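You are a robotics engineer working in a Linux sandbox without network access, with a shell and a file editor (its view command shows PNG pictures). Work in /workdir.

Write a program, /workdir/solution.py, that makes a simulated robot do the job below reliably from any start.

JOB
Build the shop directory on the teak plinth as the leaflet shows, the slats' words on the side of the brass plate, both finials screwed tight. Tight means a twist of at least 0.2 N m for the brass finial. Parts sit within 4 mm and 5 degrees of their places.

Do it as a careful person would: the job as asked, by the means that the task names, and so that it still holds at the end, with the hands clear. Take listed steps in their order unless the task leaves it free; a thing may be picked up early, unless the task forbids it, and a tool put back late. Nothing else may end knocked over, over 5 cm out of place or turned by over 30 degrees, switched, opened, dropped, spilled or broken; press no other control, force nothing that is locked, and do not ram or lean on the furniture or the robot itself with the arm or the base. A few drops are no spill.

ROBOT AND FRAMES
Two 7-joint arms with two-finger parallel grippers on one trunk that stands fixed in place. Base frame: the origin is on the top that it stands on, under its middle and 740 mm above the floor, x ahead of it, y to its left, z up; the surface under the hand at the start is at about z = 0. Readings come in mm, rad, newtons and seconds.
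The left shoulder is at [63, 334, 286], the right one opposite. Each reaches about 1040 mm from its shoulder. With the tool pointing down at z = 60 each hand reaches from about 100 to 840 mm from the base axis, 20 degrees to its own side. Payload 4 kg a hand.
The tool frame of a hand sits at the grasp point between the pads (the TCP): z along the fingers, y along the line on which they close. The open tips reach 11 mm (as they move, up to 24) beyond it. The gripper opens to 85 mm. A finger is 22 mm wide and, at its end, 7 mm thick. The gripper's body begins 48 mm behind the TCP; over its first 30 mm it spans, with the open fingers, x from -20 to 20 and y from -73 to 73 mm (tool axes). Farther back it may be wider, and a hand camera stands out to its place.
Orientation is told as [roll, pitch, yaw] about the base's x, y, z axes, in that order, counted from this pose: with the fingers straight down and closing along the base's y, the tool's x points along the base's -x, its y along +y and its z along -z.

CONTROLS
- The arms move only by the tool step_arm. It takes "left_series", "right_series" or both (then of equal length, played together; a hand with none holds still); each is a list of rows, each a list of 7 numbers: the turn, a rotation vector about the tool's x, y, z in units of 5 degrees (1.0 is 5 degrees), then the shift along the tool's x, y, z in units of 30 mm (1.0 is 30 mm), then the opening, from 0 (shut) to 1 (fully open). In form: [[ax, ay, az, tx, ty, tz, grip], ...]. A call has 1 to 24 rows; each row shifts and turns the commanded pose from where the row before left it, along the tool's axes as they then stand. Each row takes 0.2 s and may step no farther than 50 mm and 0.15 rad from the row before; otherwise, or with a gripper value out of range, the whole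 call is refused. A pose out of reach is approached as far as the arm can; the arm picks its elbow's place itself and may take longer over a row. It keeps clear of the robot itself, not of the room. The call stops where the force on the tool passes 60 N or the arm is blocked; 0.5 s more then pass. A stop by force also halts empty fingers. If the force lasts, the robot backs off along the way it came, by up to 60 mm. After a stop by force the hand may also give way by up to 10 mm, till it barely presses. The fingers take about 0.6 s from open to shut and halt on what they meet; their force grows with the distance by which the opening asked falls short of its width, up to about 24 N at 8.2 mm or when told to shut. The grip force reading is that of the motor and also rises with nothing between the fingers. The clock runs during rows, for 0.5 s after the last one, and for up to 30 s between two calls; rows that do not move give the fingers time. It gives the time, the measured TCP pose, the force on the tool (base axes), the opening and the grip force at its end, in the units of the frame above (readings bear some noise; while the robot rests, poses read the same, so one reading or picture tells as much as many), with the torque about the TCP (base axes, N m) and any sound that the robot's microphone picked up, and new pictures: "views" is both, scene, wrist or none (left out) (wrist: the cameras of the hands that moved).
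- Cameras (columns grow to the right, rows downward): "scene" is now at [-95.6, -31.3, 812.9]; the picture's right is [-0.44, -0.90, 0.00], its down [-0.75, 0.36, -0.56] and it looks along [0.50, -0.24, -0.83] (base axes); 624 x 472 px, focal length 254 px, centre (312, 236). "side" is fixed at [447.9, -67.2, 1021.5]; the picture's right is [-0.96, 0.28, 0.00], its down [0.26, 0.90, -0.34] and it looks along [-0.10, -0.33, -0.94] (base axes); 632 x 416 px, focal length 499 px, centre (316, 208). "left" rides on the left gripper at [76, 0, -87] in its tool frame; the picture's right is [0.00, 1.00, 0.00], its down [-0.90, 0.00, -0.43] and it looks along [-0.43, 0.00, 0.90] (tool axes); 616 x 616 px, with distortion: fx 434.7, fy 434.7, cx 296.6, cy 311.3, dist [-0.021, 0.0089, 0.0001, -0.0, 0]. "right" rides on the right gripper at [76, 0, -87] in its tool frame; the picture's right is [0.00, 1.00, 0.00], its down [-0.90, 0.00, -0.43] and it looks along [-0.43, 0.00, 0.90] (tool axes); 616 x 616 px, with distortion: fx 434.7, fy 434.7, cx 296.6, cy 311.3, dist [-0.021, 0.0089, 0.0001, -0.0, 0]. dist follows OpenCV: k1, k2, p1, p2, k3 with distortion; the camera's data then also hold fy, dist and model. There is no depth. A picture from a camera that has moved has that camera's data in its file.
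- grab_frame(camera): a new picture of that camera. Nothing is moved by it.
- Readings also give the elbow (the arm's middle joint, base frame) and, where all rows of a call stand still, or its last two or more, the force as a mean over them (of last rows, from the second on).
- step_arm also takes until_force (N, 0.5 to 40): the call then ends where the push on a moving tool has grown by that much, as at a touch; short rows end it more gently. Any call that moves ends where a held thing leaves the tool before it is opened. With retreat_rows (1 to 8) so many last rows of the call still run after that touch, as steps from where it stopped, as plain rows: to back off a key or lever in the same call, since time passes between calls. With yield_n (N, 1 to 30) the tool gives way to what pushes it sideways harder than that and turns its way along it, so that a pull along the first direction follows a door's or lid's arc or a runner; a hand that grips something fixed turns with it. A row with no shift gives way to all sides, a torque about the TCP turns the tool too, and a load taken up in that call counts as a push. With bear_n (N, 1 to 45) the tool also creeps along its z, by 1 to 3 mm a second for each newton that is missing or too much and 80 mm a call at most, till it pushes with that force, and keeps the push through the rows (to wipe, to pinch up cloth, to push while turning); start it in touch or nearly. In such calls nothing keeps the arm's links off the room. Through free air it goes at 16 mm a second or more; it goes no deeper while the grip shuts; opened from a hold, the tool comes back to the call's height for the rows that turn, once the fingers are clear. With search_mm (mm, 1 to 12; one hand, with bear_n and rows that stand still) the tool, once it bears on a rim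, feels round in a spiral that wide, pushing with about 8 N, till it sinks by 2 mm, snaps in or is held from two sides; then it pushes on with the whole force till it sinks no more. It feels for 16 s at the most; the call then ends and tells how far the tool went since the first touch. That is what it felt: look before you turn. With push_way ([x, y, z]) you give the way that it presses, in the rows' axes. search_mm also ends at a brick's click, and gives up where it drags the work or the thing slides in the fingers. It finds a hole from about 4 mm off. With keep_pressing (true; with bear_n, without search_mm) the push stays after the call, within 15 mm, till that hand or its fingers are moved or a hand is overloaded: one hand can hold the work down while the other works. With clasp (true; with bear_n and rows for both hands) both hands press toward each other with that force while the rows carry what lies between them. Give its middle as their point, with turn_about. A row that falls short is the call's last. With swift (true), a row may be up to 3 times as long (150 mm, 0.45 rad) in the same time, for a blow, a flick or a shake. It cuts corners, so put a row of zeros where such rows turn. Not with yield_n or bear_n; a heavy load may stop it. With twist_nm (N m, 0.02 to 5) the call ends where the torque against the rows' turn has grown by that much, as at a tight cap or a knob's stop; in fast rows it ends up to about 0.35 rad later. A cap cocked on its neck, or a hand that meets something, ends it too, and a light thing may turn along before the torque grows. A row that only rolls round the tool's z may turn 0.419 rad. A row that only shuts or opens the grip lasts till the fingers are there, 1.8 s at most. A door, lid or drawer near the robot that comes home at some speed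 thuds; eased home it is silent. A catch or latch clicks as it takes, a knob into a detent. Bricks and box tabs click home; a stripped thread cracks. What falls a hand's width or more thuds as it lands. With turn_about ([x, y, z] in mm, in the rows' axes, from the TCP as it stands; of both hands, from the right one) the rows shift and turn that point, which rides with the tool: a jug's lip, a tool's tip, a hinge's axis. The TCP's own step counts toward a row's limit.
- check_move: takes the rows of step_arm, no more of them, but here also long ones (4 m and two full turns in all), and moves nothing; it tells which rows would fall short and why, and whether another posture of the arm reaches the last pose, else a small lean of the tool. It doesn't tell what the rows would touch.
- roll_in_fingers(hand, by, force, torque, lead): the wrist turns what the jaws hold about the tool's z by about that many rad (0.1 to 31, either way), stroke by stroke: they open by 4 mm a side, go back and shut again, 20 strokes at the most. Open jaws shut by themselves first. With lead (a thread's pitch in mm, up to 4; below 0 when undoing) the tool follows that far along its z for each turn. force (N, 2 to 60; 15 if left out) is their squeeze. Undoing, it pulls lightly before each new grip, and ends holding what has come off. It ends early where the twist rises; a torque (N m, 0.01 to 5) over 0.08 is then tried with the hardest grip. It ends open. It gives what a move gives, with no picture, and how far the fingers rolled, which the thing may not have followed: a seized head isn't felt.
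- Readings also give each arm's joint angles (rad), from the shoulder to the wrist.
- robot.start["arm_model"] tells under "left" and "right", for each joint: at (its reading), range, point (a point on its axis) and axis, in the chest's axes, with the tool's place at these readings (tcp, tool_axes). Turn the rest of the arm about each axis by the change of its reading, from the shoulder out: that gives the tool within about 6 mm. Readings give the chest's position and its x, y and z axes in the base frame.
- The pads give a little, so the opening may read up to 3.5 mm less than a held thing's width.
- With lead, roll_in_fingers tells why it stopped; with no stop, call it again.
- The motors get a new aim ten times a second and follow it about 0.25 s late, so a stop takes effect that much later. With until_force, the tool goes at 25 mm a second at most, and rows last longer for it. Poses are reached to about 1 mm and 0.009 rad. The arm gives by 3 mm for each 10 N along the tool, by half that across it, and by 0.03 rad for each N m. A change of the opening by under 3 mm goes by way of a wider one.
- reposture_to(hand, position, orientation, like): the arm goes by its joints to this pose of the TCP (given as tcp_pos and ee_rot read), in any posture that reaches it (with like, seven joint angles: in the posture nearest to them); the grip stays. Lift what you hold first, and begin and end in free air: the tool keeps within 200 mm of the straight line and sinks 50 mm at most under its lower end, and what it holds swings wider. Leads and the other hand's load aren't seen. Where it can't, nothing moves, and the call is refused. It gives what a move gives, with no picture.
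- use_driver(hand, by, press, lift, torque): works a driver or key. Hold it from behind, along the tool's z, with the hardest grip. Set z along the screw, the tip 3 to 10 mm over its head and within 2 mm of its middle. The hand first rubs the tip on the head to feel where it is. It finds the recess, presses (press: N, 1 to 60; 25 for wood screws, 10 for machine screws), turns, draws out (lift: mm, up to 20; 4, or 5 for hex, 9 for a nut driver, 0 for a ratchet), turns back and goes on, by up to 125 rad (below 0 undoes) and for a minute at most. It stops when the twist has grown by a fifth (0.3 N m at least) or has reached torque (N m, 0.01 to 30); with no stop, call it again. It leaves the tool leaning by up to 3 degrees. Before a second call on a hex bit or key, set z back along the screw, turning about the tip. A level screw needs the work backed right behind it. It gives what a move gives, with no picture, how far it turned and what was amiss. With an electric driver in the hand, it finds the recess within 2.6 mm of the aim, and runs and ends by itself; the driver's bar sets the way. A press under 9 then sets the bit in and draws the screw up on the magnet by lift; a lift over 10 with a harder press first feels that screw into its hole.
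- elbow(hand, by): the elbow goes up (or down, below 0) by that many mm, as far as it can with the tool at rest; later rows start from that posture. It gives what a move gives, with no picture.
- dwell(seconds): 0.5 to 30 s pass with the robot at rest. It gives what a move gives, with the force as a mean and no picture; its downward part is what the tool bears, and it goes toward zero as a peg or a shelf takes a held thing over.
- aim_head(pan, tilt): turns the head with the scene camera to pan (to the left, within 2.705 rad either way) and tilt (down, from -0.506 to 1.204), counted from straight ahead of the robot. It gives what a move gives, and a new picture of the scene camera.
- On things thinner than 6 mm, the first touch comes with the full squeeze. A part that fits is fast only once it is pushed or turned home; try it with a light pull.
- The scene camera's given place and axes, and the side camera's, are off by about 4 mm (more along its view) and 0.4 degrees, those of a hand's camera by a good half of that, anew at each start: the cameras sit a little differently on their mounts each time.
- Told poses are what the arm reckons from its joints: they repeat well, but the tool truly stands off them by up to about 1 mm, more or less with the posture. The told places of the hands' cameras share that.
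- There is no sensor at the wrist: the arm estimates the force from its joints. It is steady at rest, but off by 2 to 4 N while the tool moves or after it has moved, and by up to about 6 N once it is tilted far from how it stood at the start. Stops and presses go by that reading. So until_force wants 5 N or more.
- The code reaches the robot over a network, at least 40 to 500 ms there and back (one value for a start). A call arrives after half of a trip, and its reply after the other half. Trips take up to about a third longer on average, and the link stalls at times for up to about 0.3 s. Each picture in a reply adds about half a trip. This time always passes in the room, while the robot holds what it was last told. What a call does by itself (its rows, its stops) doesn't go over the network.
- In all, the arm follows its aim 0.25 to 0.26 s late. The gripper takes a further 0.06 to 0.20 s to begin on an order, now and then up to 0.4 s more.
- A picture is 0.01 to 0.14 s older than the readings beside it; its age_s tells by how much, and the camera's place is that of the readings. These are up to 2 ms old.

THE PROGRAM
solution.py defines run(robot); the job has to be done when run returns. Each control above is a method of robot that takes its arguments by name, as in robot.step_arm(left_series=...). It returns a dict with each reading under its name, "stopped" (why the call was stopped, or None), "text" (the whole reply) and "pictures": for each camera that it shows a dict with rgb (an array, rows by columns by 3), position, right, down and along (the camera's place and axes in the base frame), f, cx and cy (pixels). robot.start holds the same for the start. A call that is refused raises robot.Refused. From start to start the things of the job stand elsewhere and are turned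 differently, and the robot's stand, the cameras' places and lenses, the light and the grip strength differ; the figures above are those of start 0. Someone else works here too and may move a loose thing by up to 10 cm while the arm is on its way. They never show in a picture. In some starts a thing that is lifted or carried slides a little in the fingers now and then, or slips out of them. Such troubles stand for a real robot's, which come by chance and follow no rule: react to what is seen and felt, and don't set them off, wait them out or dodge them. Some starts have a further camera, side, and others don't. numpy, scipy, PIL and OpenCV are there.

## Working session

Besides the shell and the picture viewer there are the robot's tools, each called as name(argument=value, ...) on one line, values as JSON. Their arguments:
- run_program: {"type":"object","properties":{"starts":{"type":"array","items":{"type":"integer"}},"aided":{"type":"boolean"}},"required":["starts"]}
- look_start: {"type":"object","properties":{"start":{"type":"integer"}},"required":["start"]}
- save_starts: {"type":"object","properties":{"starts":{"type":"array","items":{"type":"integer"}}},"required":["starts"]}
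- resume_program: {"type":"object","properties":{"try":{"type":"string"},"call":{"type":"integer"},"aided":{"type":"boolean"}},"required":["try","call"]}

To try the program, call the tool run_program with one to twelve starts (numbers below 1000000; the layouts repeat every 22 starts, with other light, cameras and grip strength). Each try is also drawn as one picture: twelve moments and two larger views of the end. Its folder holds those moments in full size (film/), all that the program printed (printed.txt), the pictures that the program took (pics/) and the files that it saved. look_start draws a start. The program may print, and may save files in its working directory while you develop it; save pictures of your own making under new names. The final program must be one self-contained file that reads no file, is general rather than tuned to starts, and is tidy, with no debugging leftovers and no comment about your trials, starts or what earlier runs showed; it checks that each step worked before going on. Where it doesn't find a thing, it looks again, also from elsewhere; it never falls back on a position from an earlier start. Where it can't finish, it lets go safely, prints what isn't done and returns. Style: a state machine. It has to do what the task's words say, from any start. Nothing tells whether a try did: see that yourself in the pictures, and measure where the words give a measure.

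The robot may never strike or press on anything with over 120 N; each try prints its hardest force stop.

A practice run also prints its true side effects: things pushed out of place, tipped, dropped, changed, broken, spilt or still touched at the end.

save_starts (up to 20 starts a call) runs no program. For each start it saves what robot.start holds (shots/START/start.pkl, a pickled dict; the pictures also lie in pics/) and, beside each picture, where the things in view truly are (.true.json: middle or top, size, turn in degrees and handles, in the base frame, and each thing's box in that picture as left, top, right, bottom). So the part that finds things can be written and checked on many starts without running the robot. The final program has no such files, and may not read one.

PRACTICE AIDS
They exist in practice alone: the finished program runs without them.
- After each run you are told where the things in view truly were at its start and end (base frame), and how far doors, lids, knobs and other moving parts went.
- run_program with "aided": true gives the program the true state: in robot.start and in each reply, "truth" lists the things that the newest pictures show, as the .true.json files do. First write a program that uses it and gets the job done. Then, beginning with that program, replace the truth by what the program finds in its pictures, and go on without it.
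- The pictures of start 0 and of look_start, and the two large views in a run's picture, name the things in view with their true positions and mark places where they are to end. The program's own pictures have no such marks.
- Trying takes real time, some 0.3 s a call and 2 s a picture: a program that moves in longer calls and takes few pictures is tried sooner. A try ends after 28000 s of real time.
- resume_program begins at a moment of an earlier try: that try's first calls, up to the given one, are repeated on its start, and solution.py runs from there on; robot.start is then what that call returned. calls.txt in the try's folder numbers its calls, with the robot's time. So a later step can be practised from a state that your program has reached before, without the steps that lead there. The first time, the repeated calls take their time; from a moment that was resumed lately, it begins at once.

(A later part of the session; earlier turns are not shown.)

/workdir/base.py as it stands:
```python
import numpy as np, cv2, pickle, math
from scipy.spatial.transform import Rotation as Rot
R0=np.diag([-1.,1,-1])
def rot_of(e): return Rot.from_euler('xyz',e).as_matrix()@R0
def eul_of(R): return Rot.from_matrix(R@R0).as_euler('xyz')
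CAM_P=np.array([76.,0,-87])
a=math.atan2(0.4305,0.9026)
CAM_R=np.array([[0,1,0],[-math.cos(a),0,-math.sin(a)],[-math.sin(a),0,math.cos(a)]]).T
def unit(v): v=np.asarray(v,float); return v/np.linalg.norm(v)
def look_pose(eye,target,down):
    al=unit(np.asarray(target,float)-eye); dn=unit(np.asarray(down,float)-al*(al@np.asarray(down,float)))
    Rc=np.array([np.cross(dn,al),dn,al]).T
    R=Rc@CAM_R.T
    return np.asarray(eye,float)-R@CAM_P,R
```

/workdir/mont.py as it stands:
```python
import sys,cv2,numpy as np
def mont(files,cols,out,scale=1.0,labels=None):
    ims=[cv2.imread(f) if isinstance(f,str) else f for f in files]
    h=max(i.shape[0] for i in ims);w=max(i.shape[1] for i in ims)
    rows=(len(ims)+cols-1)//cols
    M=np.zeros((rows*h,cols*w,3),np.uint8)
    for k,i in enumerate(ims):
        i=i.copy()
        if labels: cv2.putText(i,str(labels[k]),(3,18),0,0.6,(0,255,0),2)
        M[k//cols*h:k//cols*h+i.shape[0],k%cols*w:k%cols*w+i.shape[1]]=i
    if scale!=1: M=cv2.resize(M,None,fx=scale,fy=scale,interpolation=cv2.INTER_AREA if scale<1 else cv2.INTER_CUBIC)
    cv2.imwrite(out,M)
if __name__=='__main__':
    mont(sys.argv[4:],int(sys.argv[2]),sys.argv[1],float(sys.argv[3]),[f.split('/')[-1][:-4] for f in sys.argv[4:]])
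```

View /workdir/tmp/a.png

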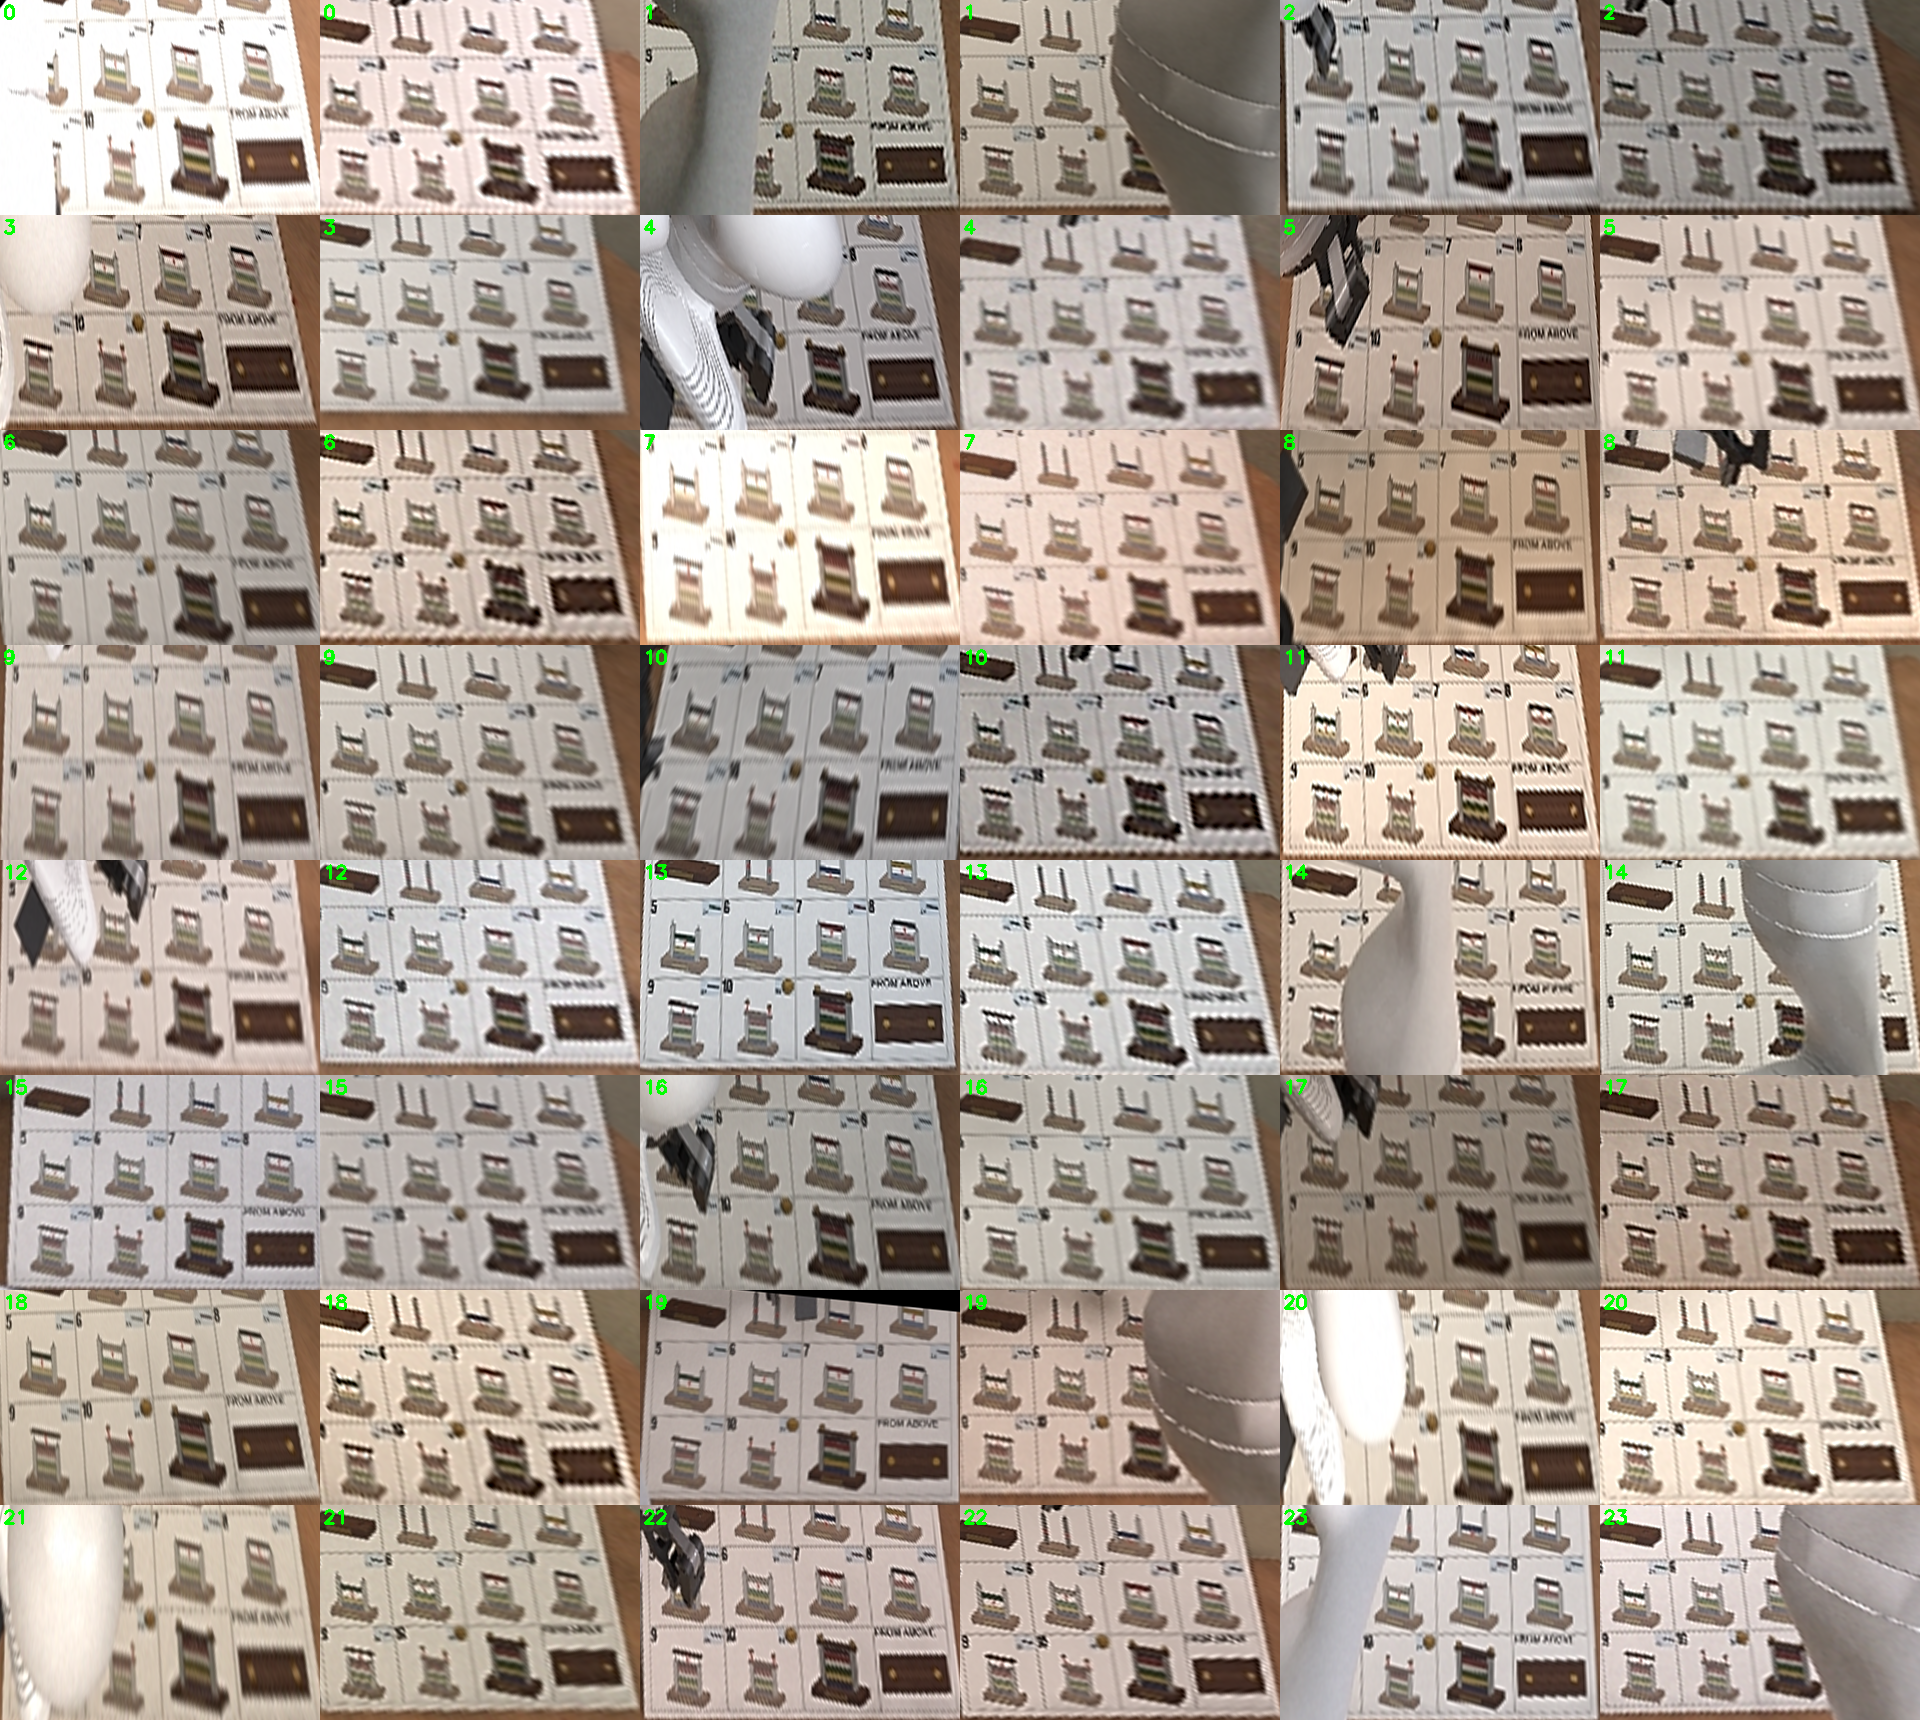

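```bash
cd /workdir
python3 -c "
from mont import *
mont([f'shots/{s}/pics/000_side.png' for s in (1,14,19,3,9,11)],3,'tmp/a.png',1,labels=(1,14,19,3,9,11))
"; python3 - <<'E'
import pickle,numpy as np
for s in (0,1,5):
    d=pickle.load(open(f'/workdir/shots/{s}/start.pkl','rb'))
    for h in ('left','right'):
        m=d['arm_model'][h]; P=np.array(m['point']); print(h,P[0],np.linalg.norm(P[3]-P[1]),np.linalg.norm(P[5]-P[3]),np.linalg.norm(np.array(m['tcp'])-P[5]))
    for c in ('left','right'):
        from base import *
        p=d['pictures'][c];R=rot_of(d[c+'_ee_rot']); print(c,R.T@(p['position']-np.array(d[c+'_tcp_pos'])),R.T@p['along'],R.T@p['right'],p['f'],p['cx'],p['cy'],p['dist'])
E
```

```text
left [  60.   330.  -128.3] 420.7489512761737 314.47018936617826 309.50059773771034
right [  60.  -330.  -128.3] 420.8544879171422 314.4552273376927 309.50008077543373
left [ 76.6016468   -0.91979669 -86.4983334 ] [-4.30698339e-01  5.43602694e-04  9.02500718e-01] [ 8.99995533e-04  1.00000540e+00 -2.00009867e-04] 434.7 296.6 311.3 [-0.021   0.0089  0.0001 -0.      0.    ]
right [ 75.3998492   0.1507999 -87.1      ] [-4.30100940e-01  3.97987735e-05  9.02800000e-01] [9.99995333e-04 1.00000400e+00 5.00000000e-04] 434.7 296.6 311.3 [-0.021   0.0089  0.0001 -0.      0.    ]
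left [  60.   330.  -128.3] 420.81113340785083 314.38552765672915 309.50093699373514
right [  60.  -330.  -128.3] 420.82050805539404 314.4313120540001 309.5001453957655
left [ 76.41366176   0.927245   -86.37848408] [-0.42999738 -0.00109433  0.90283444] [-1.29729935e-03  1.00000340e+00  7.01294581e-04] 434.7 296.6 311.3 [-0.021   0.0089  0.0001 -0.      0.    ]
right [ 75.6   0.1 -87. ] [-0.4302 -0.0012  0.9027] [-7.e-04  1.e+00  1.e-03] 434.7 296.6 311.3 [-0.021   0.0089  0.0001 -0.      0.    ]
left [  60.   330.  -128.3] 420.73295568567 314.4710797513819 309.50016155084637
right [  60.  -330.  -128.3] 420.90009503443923 314.4047550531003 309.5002584813137
left [ 75.1  -0.9 -86.3] [-4.308e-01 -5.000e-04  9.025e-01] [-3.e-04  1.e+00  4.e-04] 434.7 296.6 311.3 [-0.021   0.0089  0.0001 -0.      0.    ]
right [ 75.8   0.3 -86.7] [-4.312e-01 -7.000e-04  9.023e-01] [-1.3e-03  1.0e+00  2.0e-04] 434.7 296.6 311.3 [-0.021   0.0089  0.0001 -0.      0.    ]
```

View /workdir/tmp/a.png

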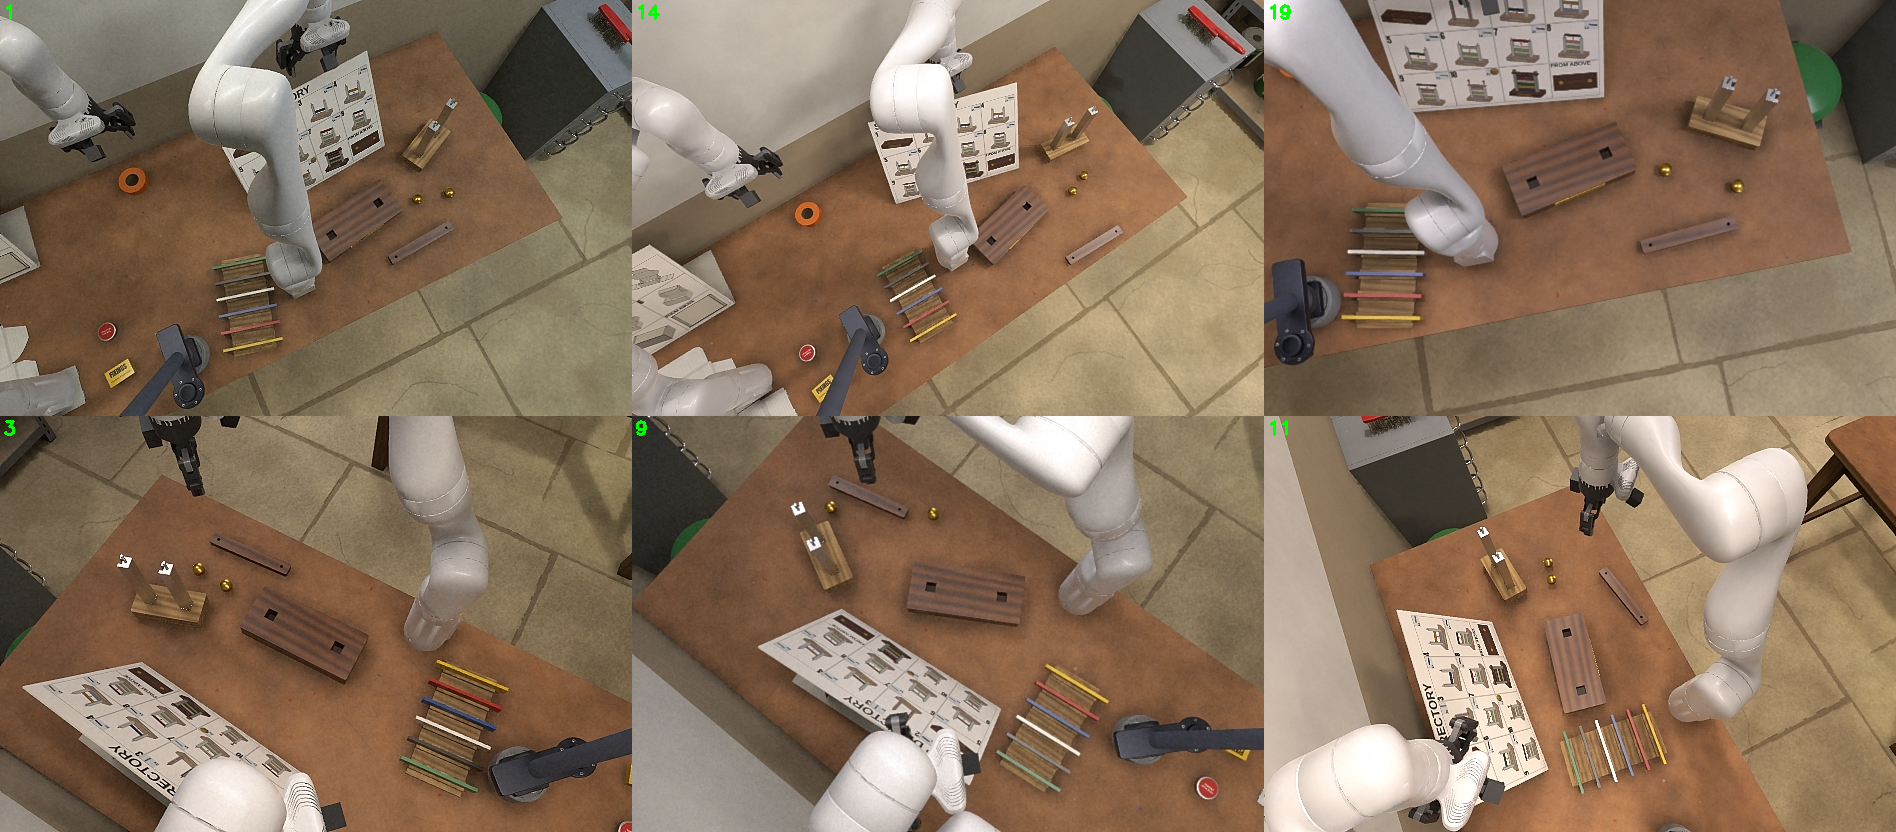

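```bash
cd /workdir; cat > ex_lib.py <<'E'
def down(yaw,tilt=0.0):
    return Rot.from_euler('z',yaw).as_matrix()@R0@Rot.from_euler('y',tilt).as_matrix()
class H:
    def __init__(s,robot,side):
        s.r=robot;s.side=side;s.upd(robot.start);s.g=1.0
    def upd(s,r):
        s.p=np.array(r[s.side+'_tcp_pos']);s.R=rot_of(r[s.side+'_ee_rot']);s.q=np.array(r[s.side+'_joint angles']);s.last=r
        s.F=np.array(r[s.side+'_contact_force']);s.w=r[s.side+'_grip_width'];s.T=np.array(r[s.side+'_wrist_torque'])
    def rows(s,p,R,step=45,turn=0.14):
        rv=Rot.from_matrix(s.R.T@R).as_rotvec();d=np.asarray(p,float)-s.p
        n=max(1,math.ceil(np.linalg.norm(d)/step),math.ceil(np.linalg.norm(rv)/turn))
        out=[];Rk=s.R
        for k in range(n):
            out.append([*(rv/n/math.radians(5)),*(Rk.T@d/n/30),s.g])
            Rk=Rk@Rot.from_rotvec(rv/n).as_matrix()
        return out
    def move(s,p,R=None,step=45,**kw):
        R=s.R if R is None else R
        rows=s.rows(p,R,step)
        while rows:
            r=s.r.step_arm(**{s.side+'_series':rows[:24]},**kw);rows=rows[24:];s.upd(r)
            if r['stopped']: print('STOP',r['stopped']);break
        print(s.side,'move',np.round(p,1),'err',np.round(s.p-p,1),np.round(np.degrees(Rot.from_matrix(s.R@R.T).as_rotvec()),2),'F',s.F,'T',s.T,'w',s.w,'q',s.q,'t',r['time_s'])
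        return r
    def go(s,p,R,like=None):
        try:
            r=s.r.reposture_to(hand=s.side,position=list(map(float,p)),orientation=eul_of(R).tolist(),**({'like':list(like)} if like is not None else {}));s.upd(r)
            print(s.side,'go',np.round(p,1),'err',np.round(s.p-p,1),np.round(np.degrees(Rot.from_matrix(s.R@R.T).as_rotvec()),2),'F',s.F,'q',s.q,r['stopped'],'t',r['time_s'])
            return True
        except s.r.Refused as e: print('refused',e);return False
    def grip(s,g,n=1):
        s.g=g;r=s.r.step_arm(**{s.side+'_series':[[0,0,0,0,0,0,g]]*n});s.upd(r);print('grip',g,s.w,r[s.side+'_grip_force'],s.F,r['stopped'])
    def pic(s,name=None):
        r=s.r.grab_frame(camera=s.side);p=r['pictures'][s.side]
        if name: pickle.dump((p,s.p,s.R,s.w),open(name+'.pkl','wb'))
        return p
    def look(s,target,yaw,dist,lean=0.0,name=None,by='go'):
        R=down(yaw,lean);al=R@CAM_R[:,2]
        p=np.asarray(target,float)-al*dist-R@CAM_P
        if (s.go(p,R) if by=='go' else s.move(p,R)): return s.pic(name)
D=math.radians
E
cat > ex.py <<'E'
def run(robot):
    L=H(robot,'left');Rr=H(robot,'right')
    Rr.look([605,-411,190],D(137),150,D(25.5),'post_top')
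    Rr.look([605,-411,150],D(137),200,D(-10),'post_side')
    Rr.move(Rr.p+[0,0,100])
    Rr.look([333,-377,39],D(141),280,D(25.5),'plinth_top')
    Rr.look([395,-427,39],D(141),170,D(25.5),'socket')
    Rr.look([333,-377,30],D(51),260,D(-20),'plate')
    Rr.look([400,-630,14],D(65),220,D(0),'rail')
    Rr.look([483,-588,12],D(65),150,D(-10),'finial')
    Rr.move(Rr.p+[0,0,250])
    Rr.go([330,-400,250],down(D(137)))
    L.look([126,-132,34],D(-133),300,D(0),'slats_back')
    L.look([126,-132,34],D(-43),300,D(25),'slats_top')
    L.look([126,-132,34],D(47),300,D(0),'slats_front')
E
cat base.py ex_lib.py ex.py > solution.py
```

```text
(no output)
```

run_program(starts=[0])

```text
start 0: the program ran to its end; ended at 57 s after 22 calls; force stops 0; side effects: none; picture: runs/004_start0/film.png
truly, at the start (base frame, mm): teak plinth middle [333.0, -377.0, 20.0], turned -39.0 degrees; top rail middle [400.0, -630.0, 7.0], turned -25.0 degrees; grooved post middle [605.0, -411.0, 112.0], turned -43.0 degrees; grooved post middle [664.0, -465.0, 112.0], turned -43.0 degrees; name slat middle [112.0, -148.0, 21.0], turned -43.0 degrees; name slat middle [55.0, -210.0, 21.0], turned -43.0 degrees; name slat middle [198.0, -56.0, 21.0], turned -43.0 degrees; name slat middle [141.0, -117.0, 21.0], turned -43.0 degrees; name slat middle [83.0, -179.0, 21.0], turned -43.0 degrees; name slat middle [169.0, -87.0, 21.0], turned -43.0 degrees; brass finial middle [483.0, -588.0, 12.0], turned -13.0 degrees; brass finial middle [639.0, -593.0, 12.0], turned -47.0 degrees; directory leaflet middle [648.0, -187.0, 133.0], turned -43.0 degrees; post holder middle [634.0, -438.0, 16.0], turned -43.0 degrees
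truly, at the end (base frame, mm): teak plinth middle [333.0, -377.0, 20.0], turned -39.0 degrees; top rail middle [400.0, -630.0, 7.0], turned -25.0 degrees; grooved post middle [605.0, -411.0, 112.0], turned -43.0 degrees; grooved post middle [664.0, -465.0, 112.0], turned -43.0 degrees; name slat middle [112.0, -148.0, 21.0], turned -43.0 degrees; name slat middle [55.0, -210.0, 21.0], turned -43.0 degrees; name slat middle [198.0, -56.0, 21.0], turned -43.0 degrees; name slat middle [141.0, -117.0, 21.0], turned -43.0 degrees; name slat middle [83.0, -179.0, 21.0], turned -43.0 degrees; name slat middle [169.0, -87.0, 21.0], turned -43.0 degrees; brass finial middle [483.0, -588.0, 12.0], turned -13.0 degrees; brass finial middle [639.0, -593.0, 12.0], turned -47.0 degrees; slat holder middle [126.0, -133.0, 9.0], turned -43.0 degrees; post holder middle [634.0, -438.0, 16.0], turned -43.0 degrees; directory leaflet middle [648.0, -187.0, 133.0], turned -43.0 degrees; touch-up tin middle [-124.0, 117.0, 8.0], turned -45.0 degrees
right go [ 582.2 -389.8  228.8] err [-0.2  0.7 -0.6] [-0.12 -0.12 -0.18] F [ 0.   0.1 -1.5] q [-0.19   0.419 -0.368  1.735  0.686  0.831 -1.307] None t 3.9
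right go [ 624.2 -428.9  240.3] err [-0.2  0.3 -0.4] [-0.02  0.14 -0.21] F [-0.7  0.4 -1.2] q [-0.234  0.815 -0.03   0.853 -0.068  1.625 -0.539] None t 7.1
right move [ 624.  -428.6  339.9] err [-0.8 -0.5  0.5] [-0.04 -0.2   0.04] F [ 0.4  0.8 -1.3] T [-0.15  0.02 -0.12] w 85.2 q [-0.229  0.838 -0.021  0.485 -0.079  1.967 -0.565] t 8.3
right go [ 308.8 -357.4  207.8] err [0.2 0.2 0.1] [0.26 0.16 0.11] F [ 2.5 -0.1 -0.6] q [-0.895 -0.339 -0.892  2.47   0.024  0.541 -0.71 ] None t 14.1
refused it found no way there; nothing moved
right go [ 280.  -442.5  156.5] err [-0.2 -0.  -0.4] [-0.23 -0.09 -0.26] F [ 0.2  0.5 -0.7] q [-1.33   0.18  -0.475  2.354 -0.4    0.726 -1.084] None t 16.3
right go [ 392.1 -647.   125.6] err [ 0.2 -0.  -0.6] [ 0.18  0.11 -0.08] F [-0.5  0.5 -0.3] q [-0.787  0.564 -0.033  1.728  0.024  0.855 -1.265] None t 18.7
right go [ 484.2 -585.4   61.6] err [-0.2  0.1 -0.2] [0.12 0.07 0.22] F [-0.3 -0.1 -0.6] q [-0.71   0.756 -0.094  1.625 -0.148  0.805 -1.258] None t 20.8
right move [ 484.  -585.3  311.4] err [-0.6  0.9 -0.6] [-0.   -0.   -0.11] F [-0.5 -0.9 -1. ] T [ 0.17 -0.01  0.03] w 85.2 q [-0.695  0.476 -0.075  1.237 -0.138  1.464 -1.36 ] t 23.4
right go [ 330 -400  250] err [-0.1  0.2 -0.5] [-0.08  0.08 -0.01] F [ 0.1 -0.8 -1.2] q [-0.428  0.009 -0.173  2.051  0.003  1.082 -0.497] None t 26.7
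left go [162.2 -93.1 217.8] err [-0.  -0.3 -0.1] [ 0.2   0.05 -0.21] F [ 2.2  1.3 -0.2] q [ 1.988  0.52   0.995  1.696 -0.466  1.189 -1.689] None t 39.0
left go [ 147.6 -152.1  223. ] err [ 0.1  0.2 -0.1] [ 0.02 -0.28  0.1 ] F [ 1.1 -1.   0.5] q [ 1.07   0.822 -0.431  1.042  0.045  1.676  2.456] None t 51.7
left go [  89.8 -170.9  217.8] err [-0.4 -0.2 -0.4] [ 0.09 -0.16 -0.13] F [ 2.9  0.  -0.1] q [ 1.682  0.534  0.278  1.447 -0.147  1.183  0.937] None t 56.9
```

```bash
cd /workdir; ls runs/004_start0 runs/004_start0/pics; python3 mont.py tmp/a.png 3 1 $(ls runs/004_start0/pics/*.png | grep -v 000_)
```

```text
runs/004_start0:
calls.txt
film
film.png
finial.pkl
pics
plate.pkl
plinth_top.pkl
post_side.pkl
post_top.pkl
printed.txt
rail.pkl
slats_back.pkl
slats_front.pkl
slats_top.pkl
solution.py

runs/004_start0/pics:
000_left.json
000_left.png
000_right.json
000_right.png
000_scene.json
000_scene.png
000_side.json
000_side.png
002_right.json
002_right.png
005_right.json
005_right.png
009_right.json
009_right.png
012_right.json
012_right.png
014_right.json
014_right.png
017_right.json
017_right.png
023_left.json
023_left.png
026_left.json
026_left.png
029_left.json
029_left.png
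```

View /workdir/tmp/a.png

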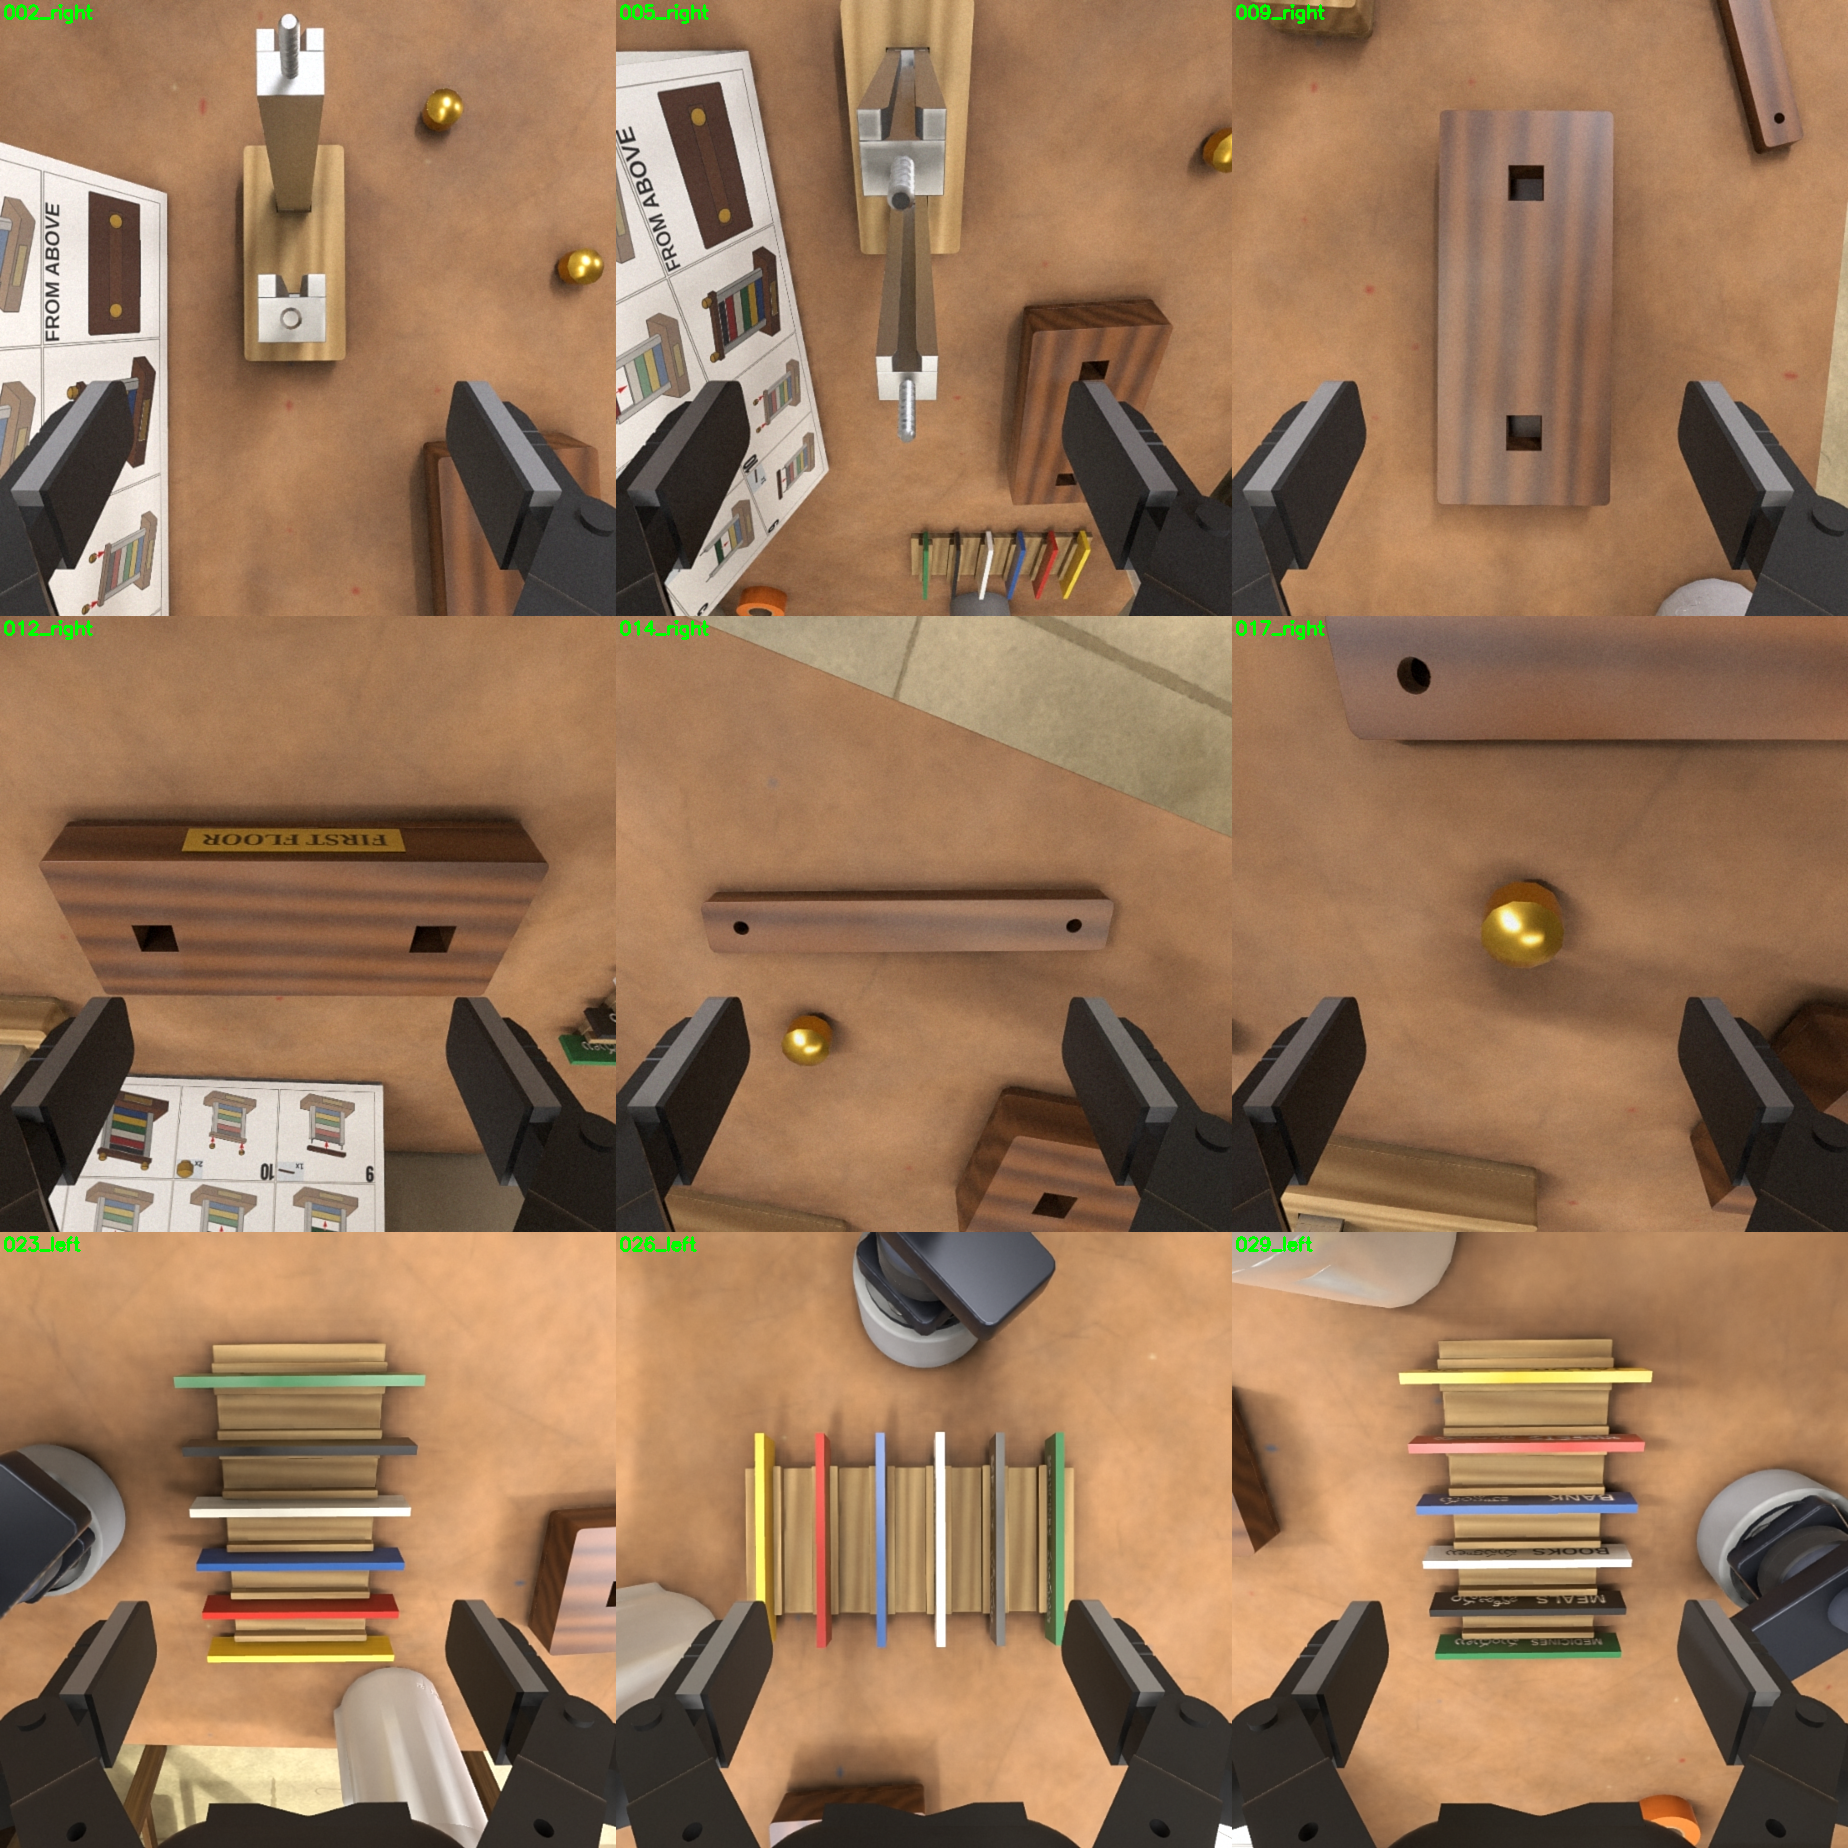

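```bash
cd /workdir; cat > viz.py <<'E'
import pickle,numpy as np,cv2,math,json
from mont import mont
def proj(p,P):
    d=np.asarray(P,float)-p['position']; z=d@np.asarray(p['along']); x=(d@np.asarray(p['right']))/z; y=(d@np.asarray(p['down']))/z
    if 'dist' in p:
        k=p['dist']; r=x*x+y*y; g=1+k[0]*r+k[1]*r*r+k[4]*r**3
        x,y=x*g+2*k[2]*x*y+k[3]*(r+2*x*x),y*g+k[2]*(r+2*y*y)+2*k[3]*x*y
    return np.stack([p['cx']+p['f']*x,p['cy']+p.get('fy',p['f'])*y],-1)
def rect(p,c,u,v,a,b,res,grid=None):
    A,B=np.meshgrid(np.arange(-a,a+1e-6,res),np.arange(-b,b+1e-6,res))
    uv=proj(p,np.asarray(c,float)+A[...,None]*u+B[...,None]*v).astype(np.float32)
    im=cv2.remap(np.ascontiguousarray(p['rgb']),uv[...,0],uv[...,1],cv2.INTER_CUBIC)[...,::-1].copy()
    if grid:
        for k in range(-int(a//grid),int(a//grid)+1):
            x=int(round((k*grid+a)/res))
            for j in range(-int(b//grid),int(b//grid)+1):
                y=int(round((j*grid+b)/res)); cv2.circle(im,(x,y),2 if (k==0 and j==0) else 1,(255,0,0) if (k%5 or j%5) else (0,0,255),-1)
    return im
def ax(yaw):
    y=math.radians(yaw);return np.array([math.cos(y),math.sin(y),0]),np.array([math.sin(y),-math.cos(y),0])
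def load(f): return pickle.load(open(f,'rb'))[0]
def loadpic(f):
    p=json.load(open(f[:-4]+'.json'))
    for k in ('position','right','down','along','dist'):
        if k in p: p[k]=np.array(p[k],float)
    p['rgb']=cv2.imread(f)[...,::-1].copy(); return p
E
python3 - <<'E'
from viz import *
d='runs/004_start0/'
u,v=ax(-43)
a=rect(load(d+'post_top.pkl'),[605,-411,191],u,v,20,20,0.08,2)
b=rect(load(d+'post_side.pkl'),[664,-465,191],u,v,20,20,0.08,2)
b2=rect(load(d+'post_top.pkl'),[664,-465,191],u,v,20,20,0.08,2)
u,v=ax(-39)
c=rect(load(d+'plinth_top.pkl'),np.array([333,-377,39])+80*u,u,v,20,20,0.08,2)
e=rect(load(d+'plinth_top.pkl'),np.array([333,-377,39])-80*u,u,v,20,20,0.08,2)
u,v=ax(-25)
f=rect(load(d+'rail.pkl'),np.array([400,-630,14])+82*u,u,v,20,20,0.08,2)
g=rect(load(d+'rail.pkl'),np.array([400,-630,14])-82*u,u,v,20,20,0.08,2)
h=rect(load(d+'finial.pkl'),np.array([483,-588,18]),u,v,20,20,0.08,2)
mont([a,b,b2,c,e,f,g,h],4,'tmp/a.png')
E
```

```text
(no output)
```

View /workdir/tmp/a.png

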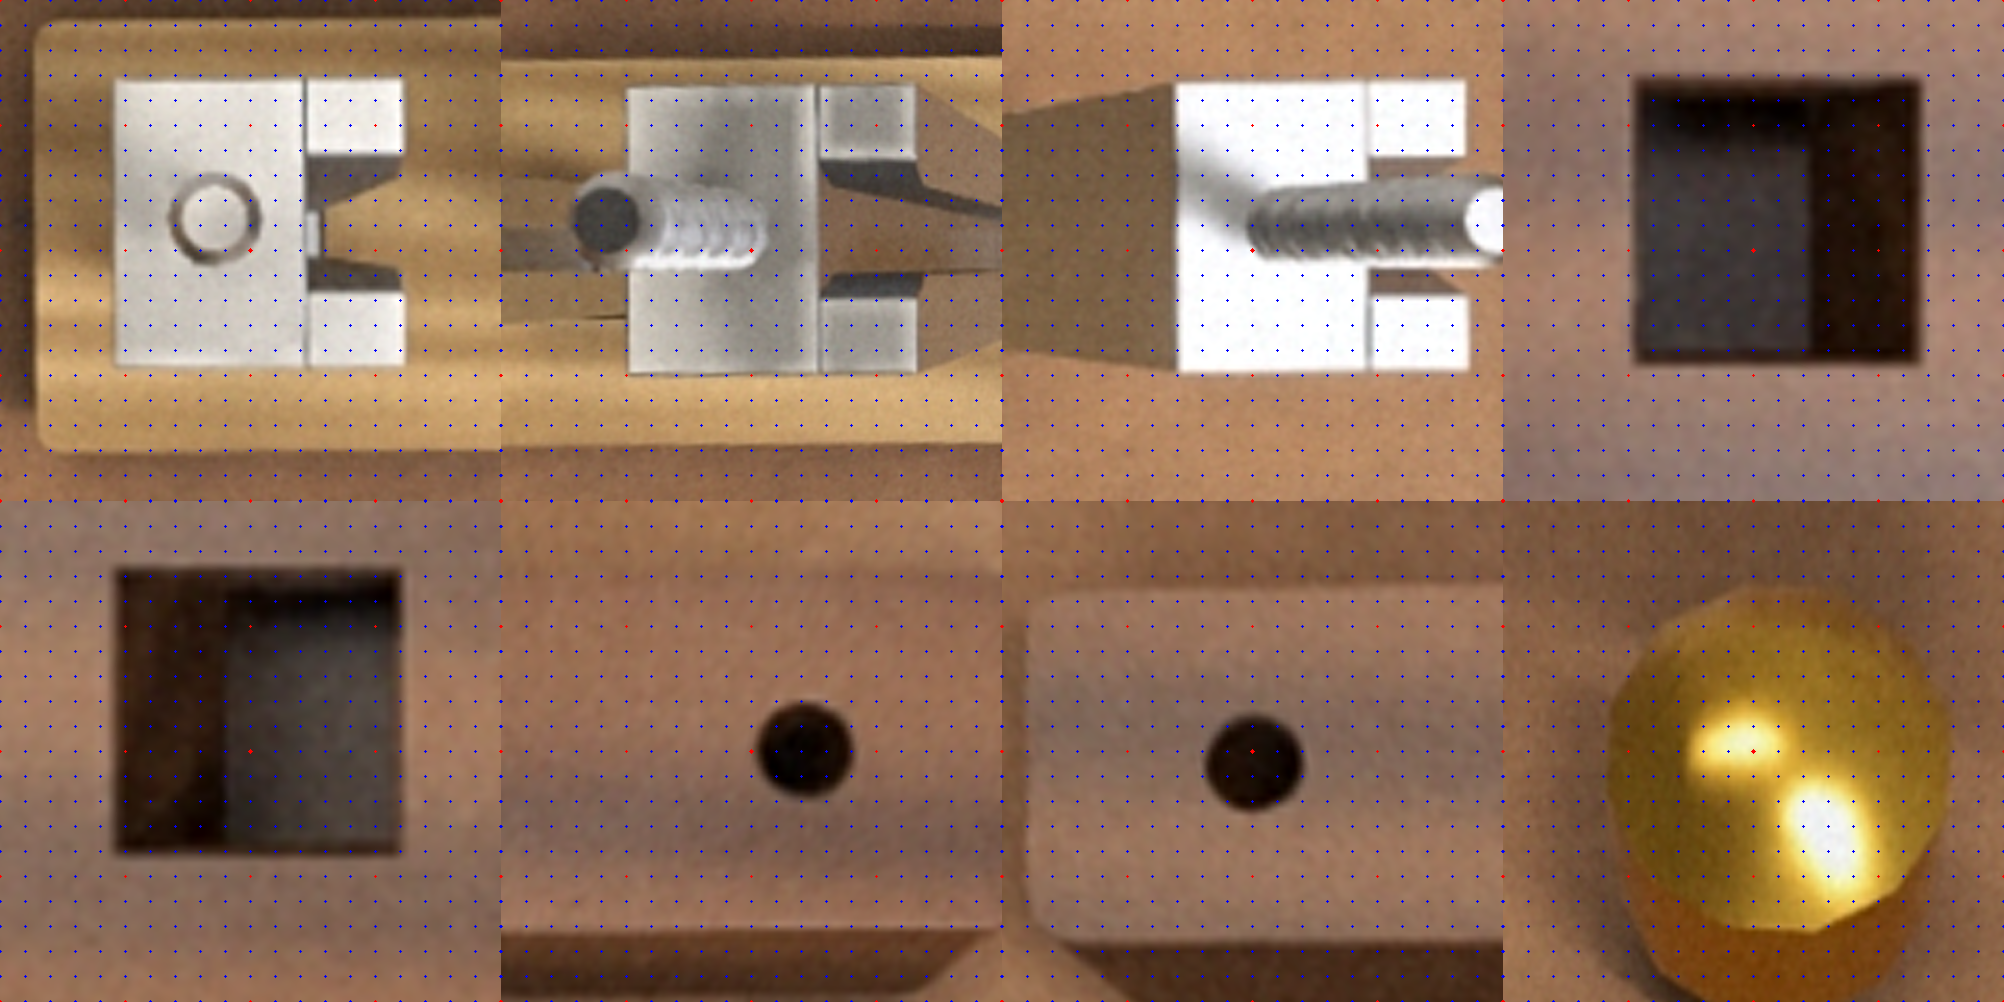

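```bash
cd /workdir
cat > ex.py <<'E'
def run(robot):
    L=H(robot,'left');Rr=H(robot,'right')
    Rr.go([330,-420,300],down(D(180)))
    p,R=look_pose(np.array([300,-130,400.]),[340,-420,390],[0,0,1])
    L.go(p,R)
    Rr.grip(0.0);L.pic('g_side');Rr.pic('r0');print(Rr.p,Rr.R)
    Rr.grip(0.25);Rr.pic('r25')
    Rr.move(Rr.p,down(D(90)));L.pic('g_front25')
    Rr.grip(0.0);L.pic('g_front0')
    Rr.grip(0.5);Rr.pic('r50');L.pic('g_front50')
    Rr.grip(1.0);L.pic('g_front100')
    print(robot.check_move(right_series=[[0,0,0,0,0,1,1],[0,0,0,20,0,0,1]]))
    p=Rr.p.copy();R=Rr.R.copy()
    r=robot.step_arm(right_series=[[0,0,4.5,1.5,0,0,1]] if False else [[0,0,1.7,1.5,0,0,1]]);Rr.upd(r);print(R.T@(Rr.p-p))
    print(r['text']);print([k for k in r])
    print([m for m in dir(robot) if not m.startswith('_')])
E
cat base.py ex_lib.py ex.py > solution.py
```

```text
(no output)
```

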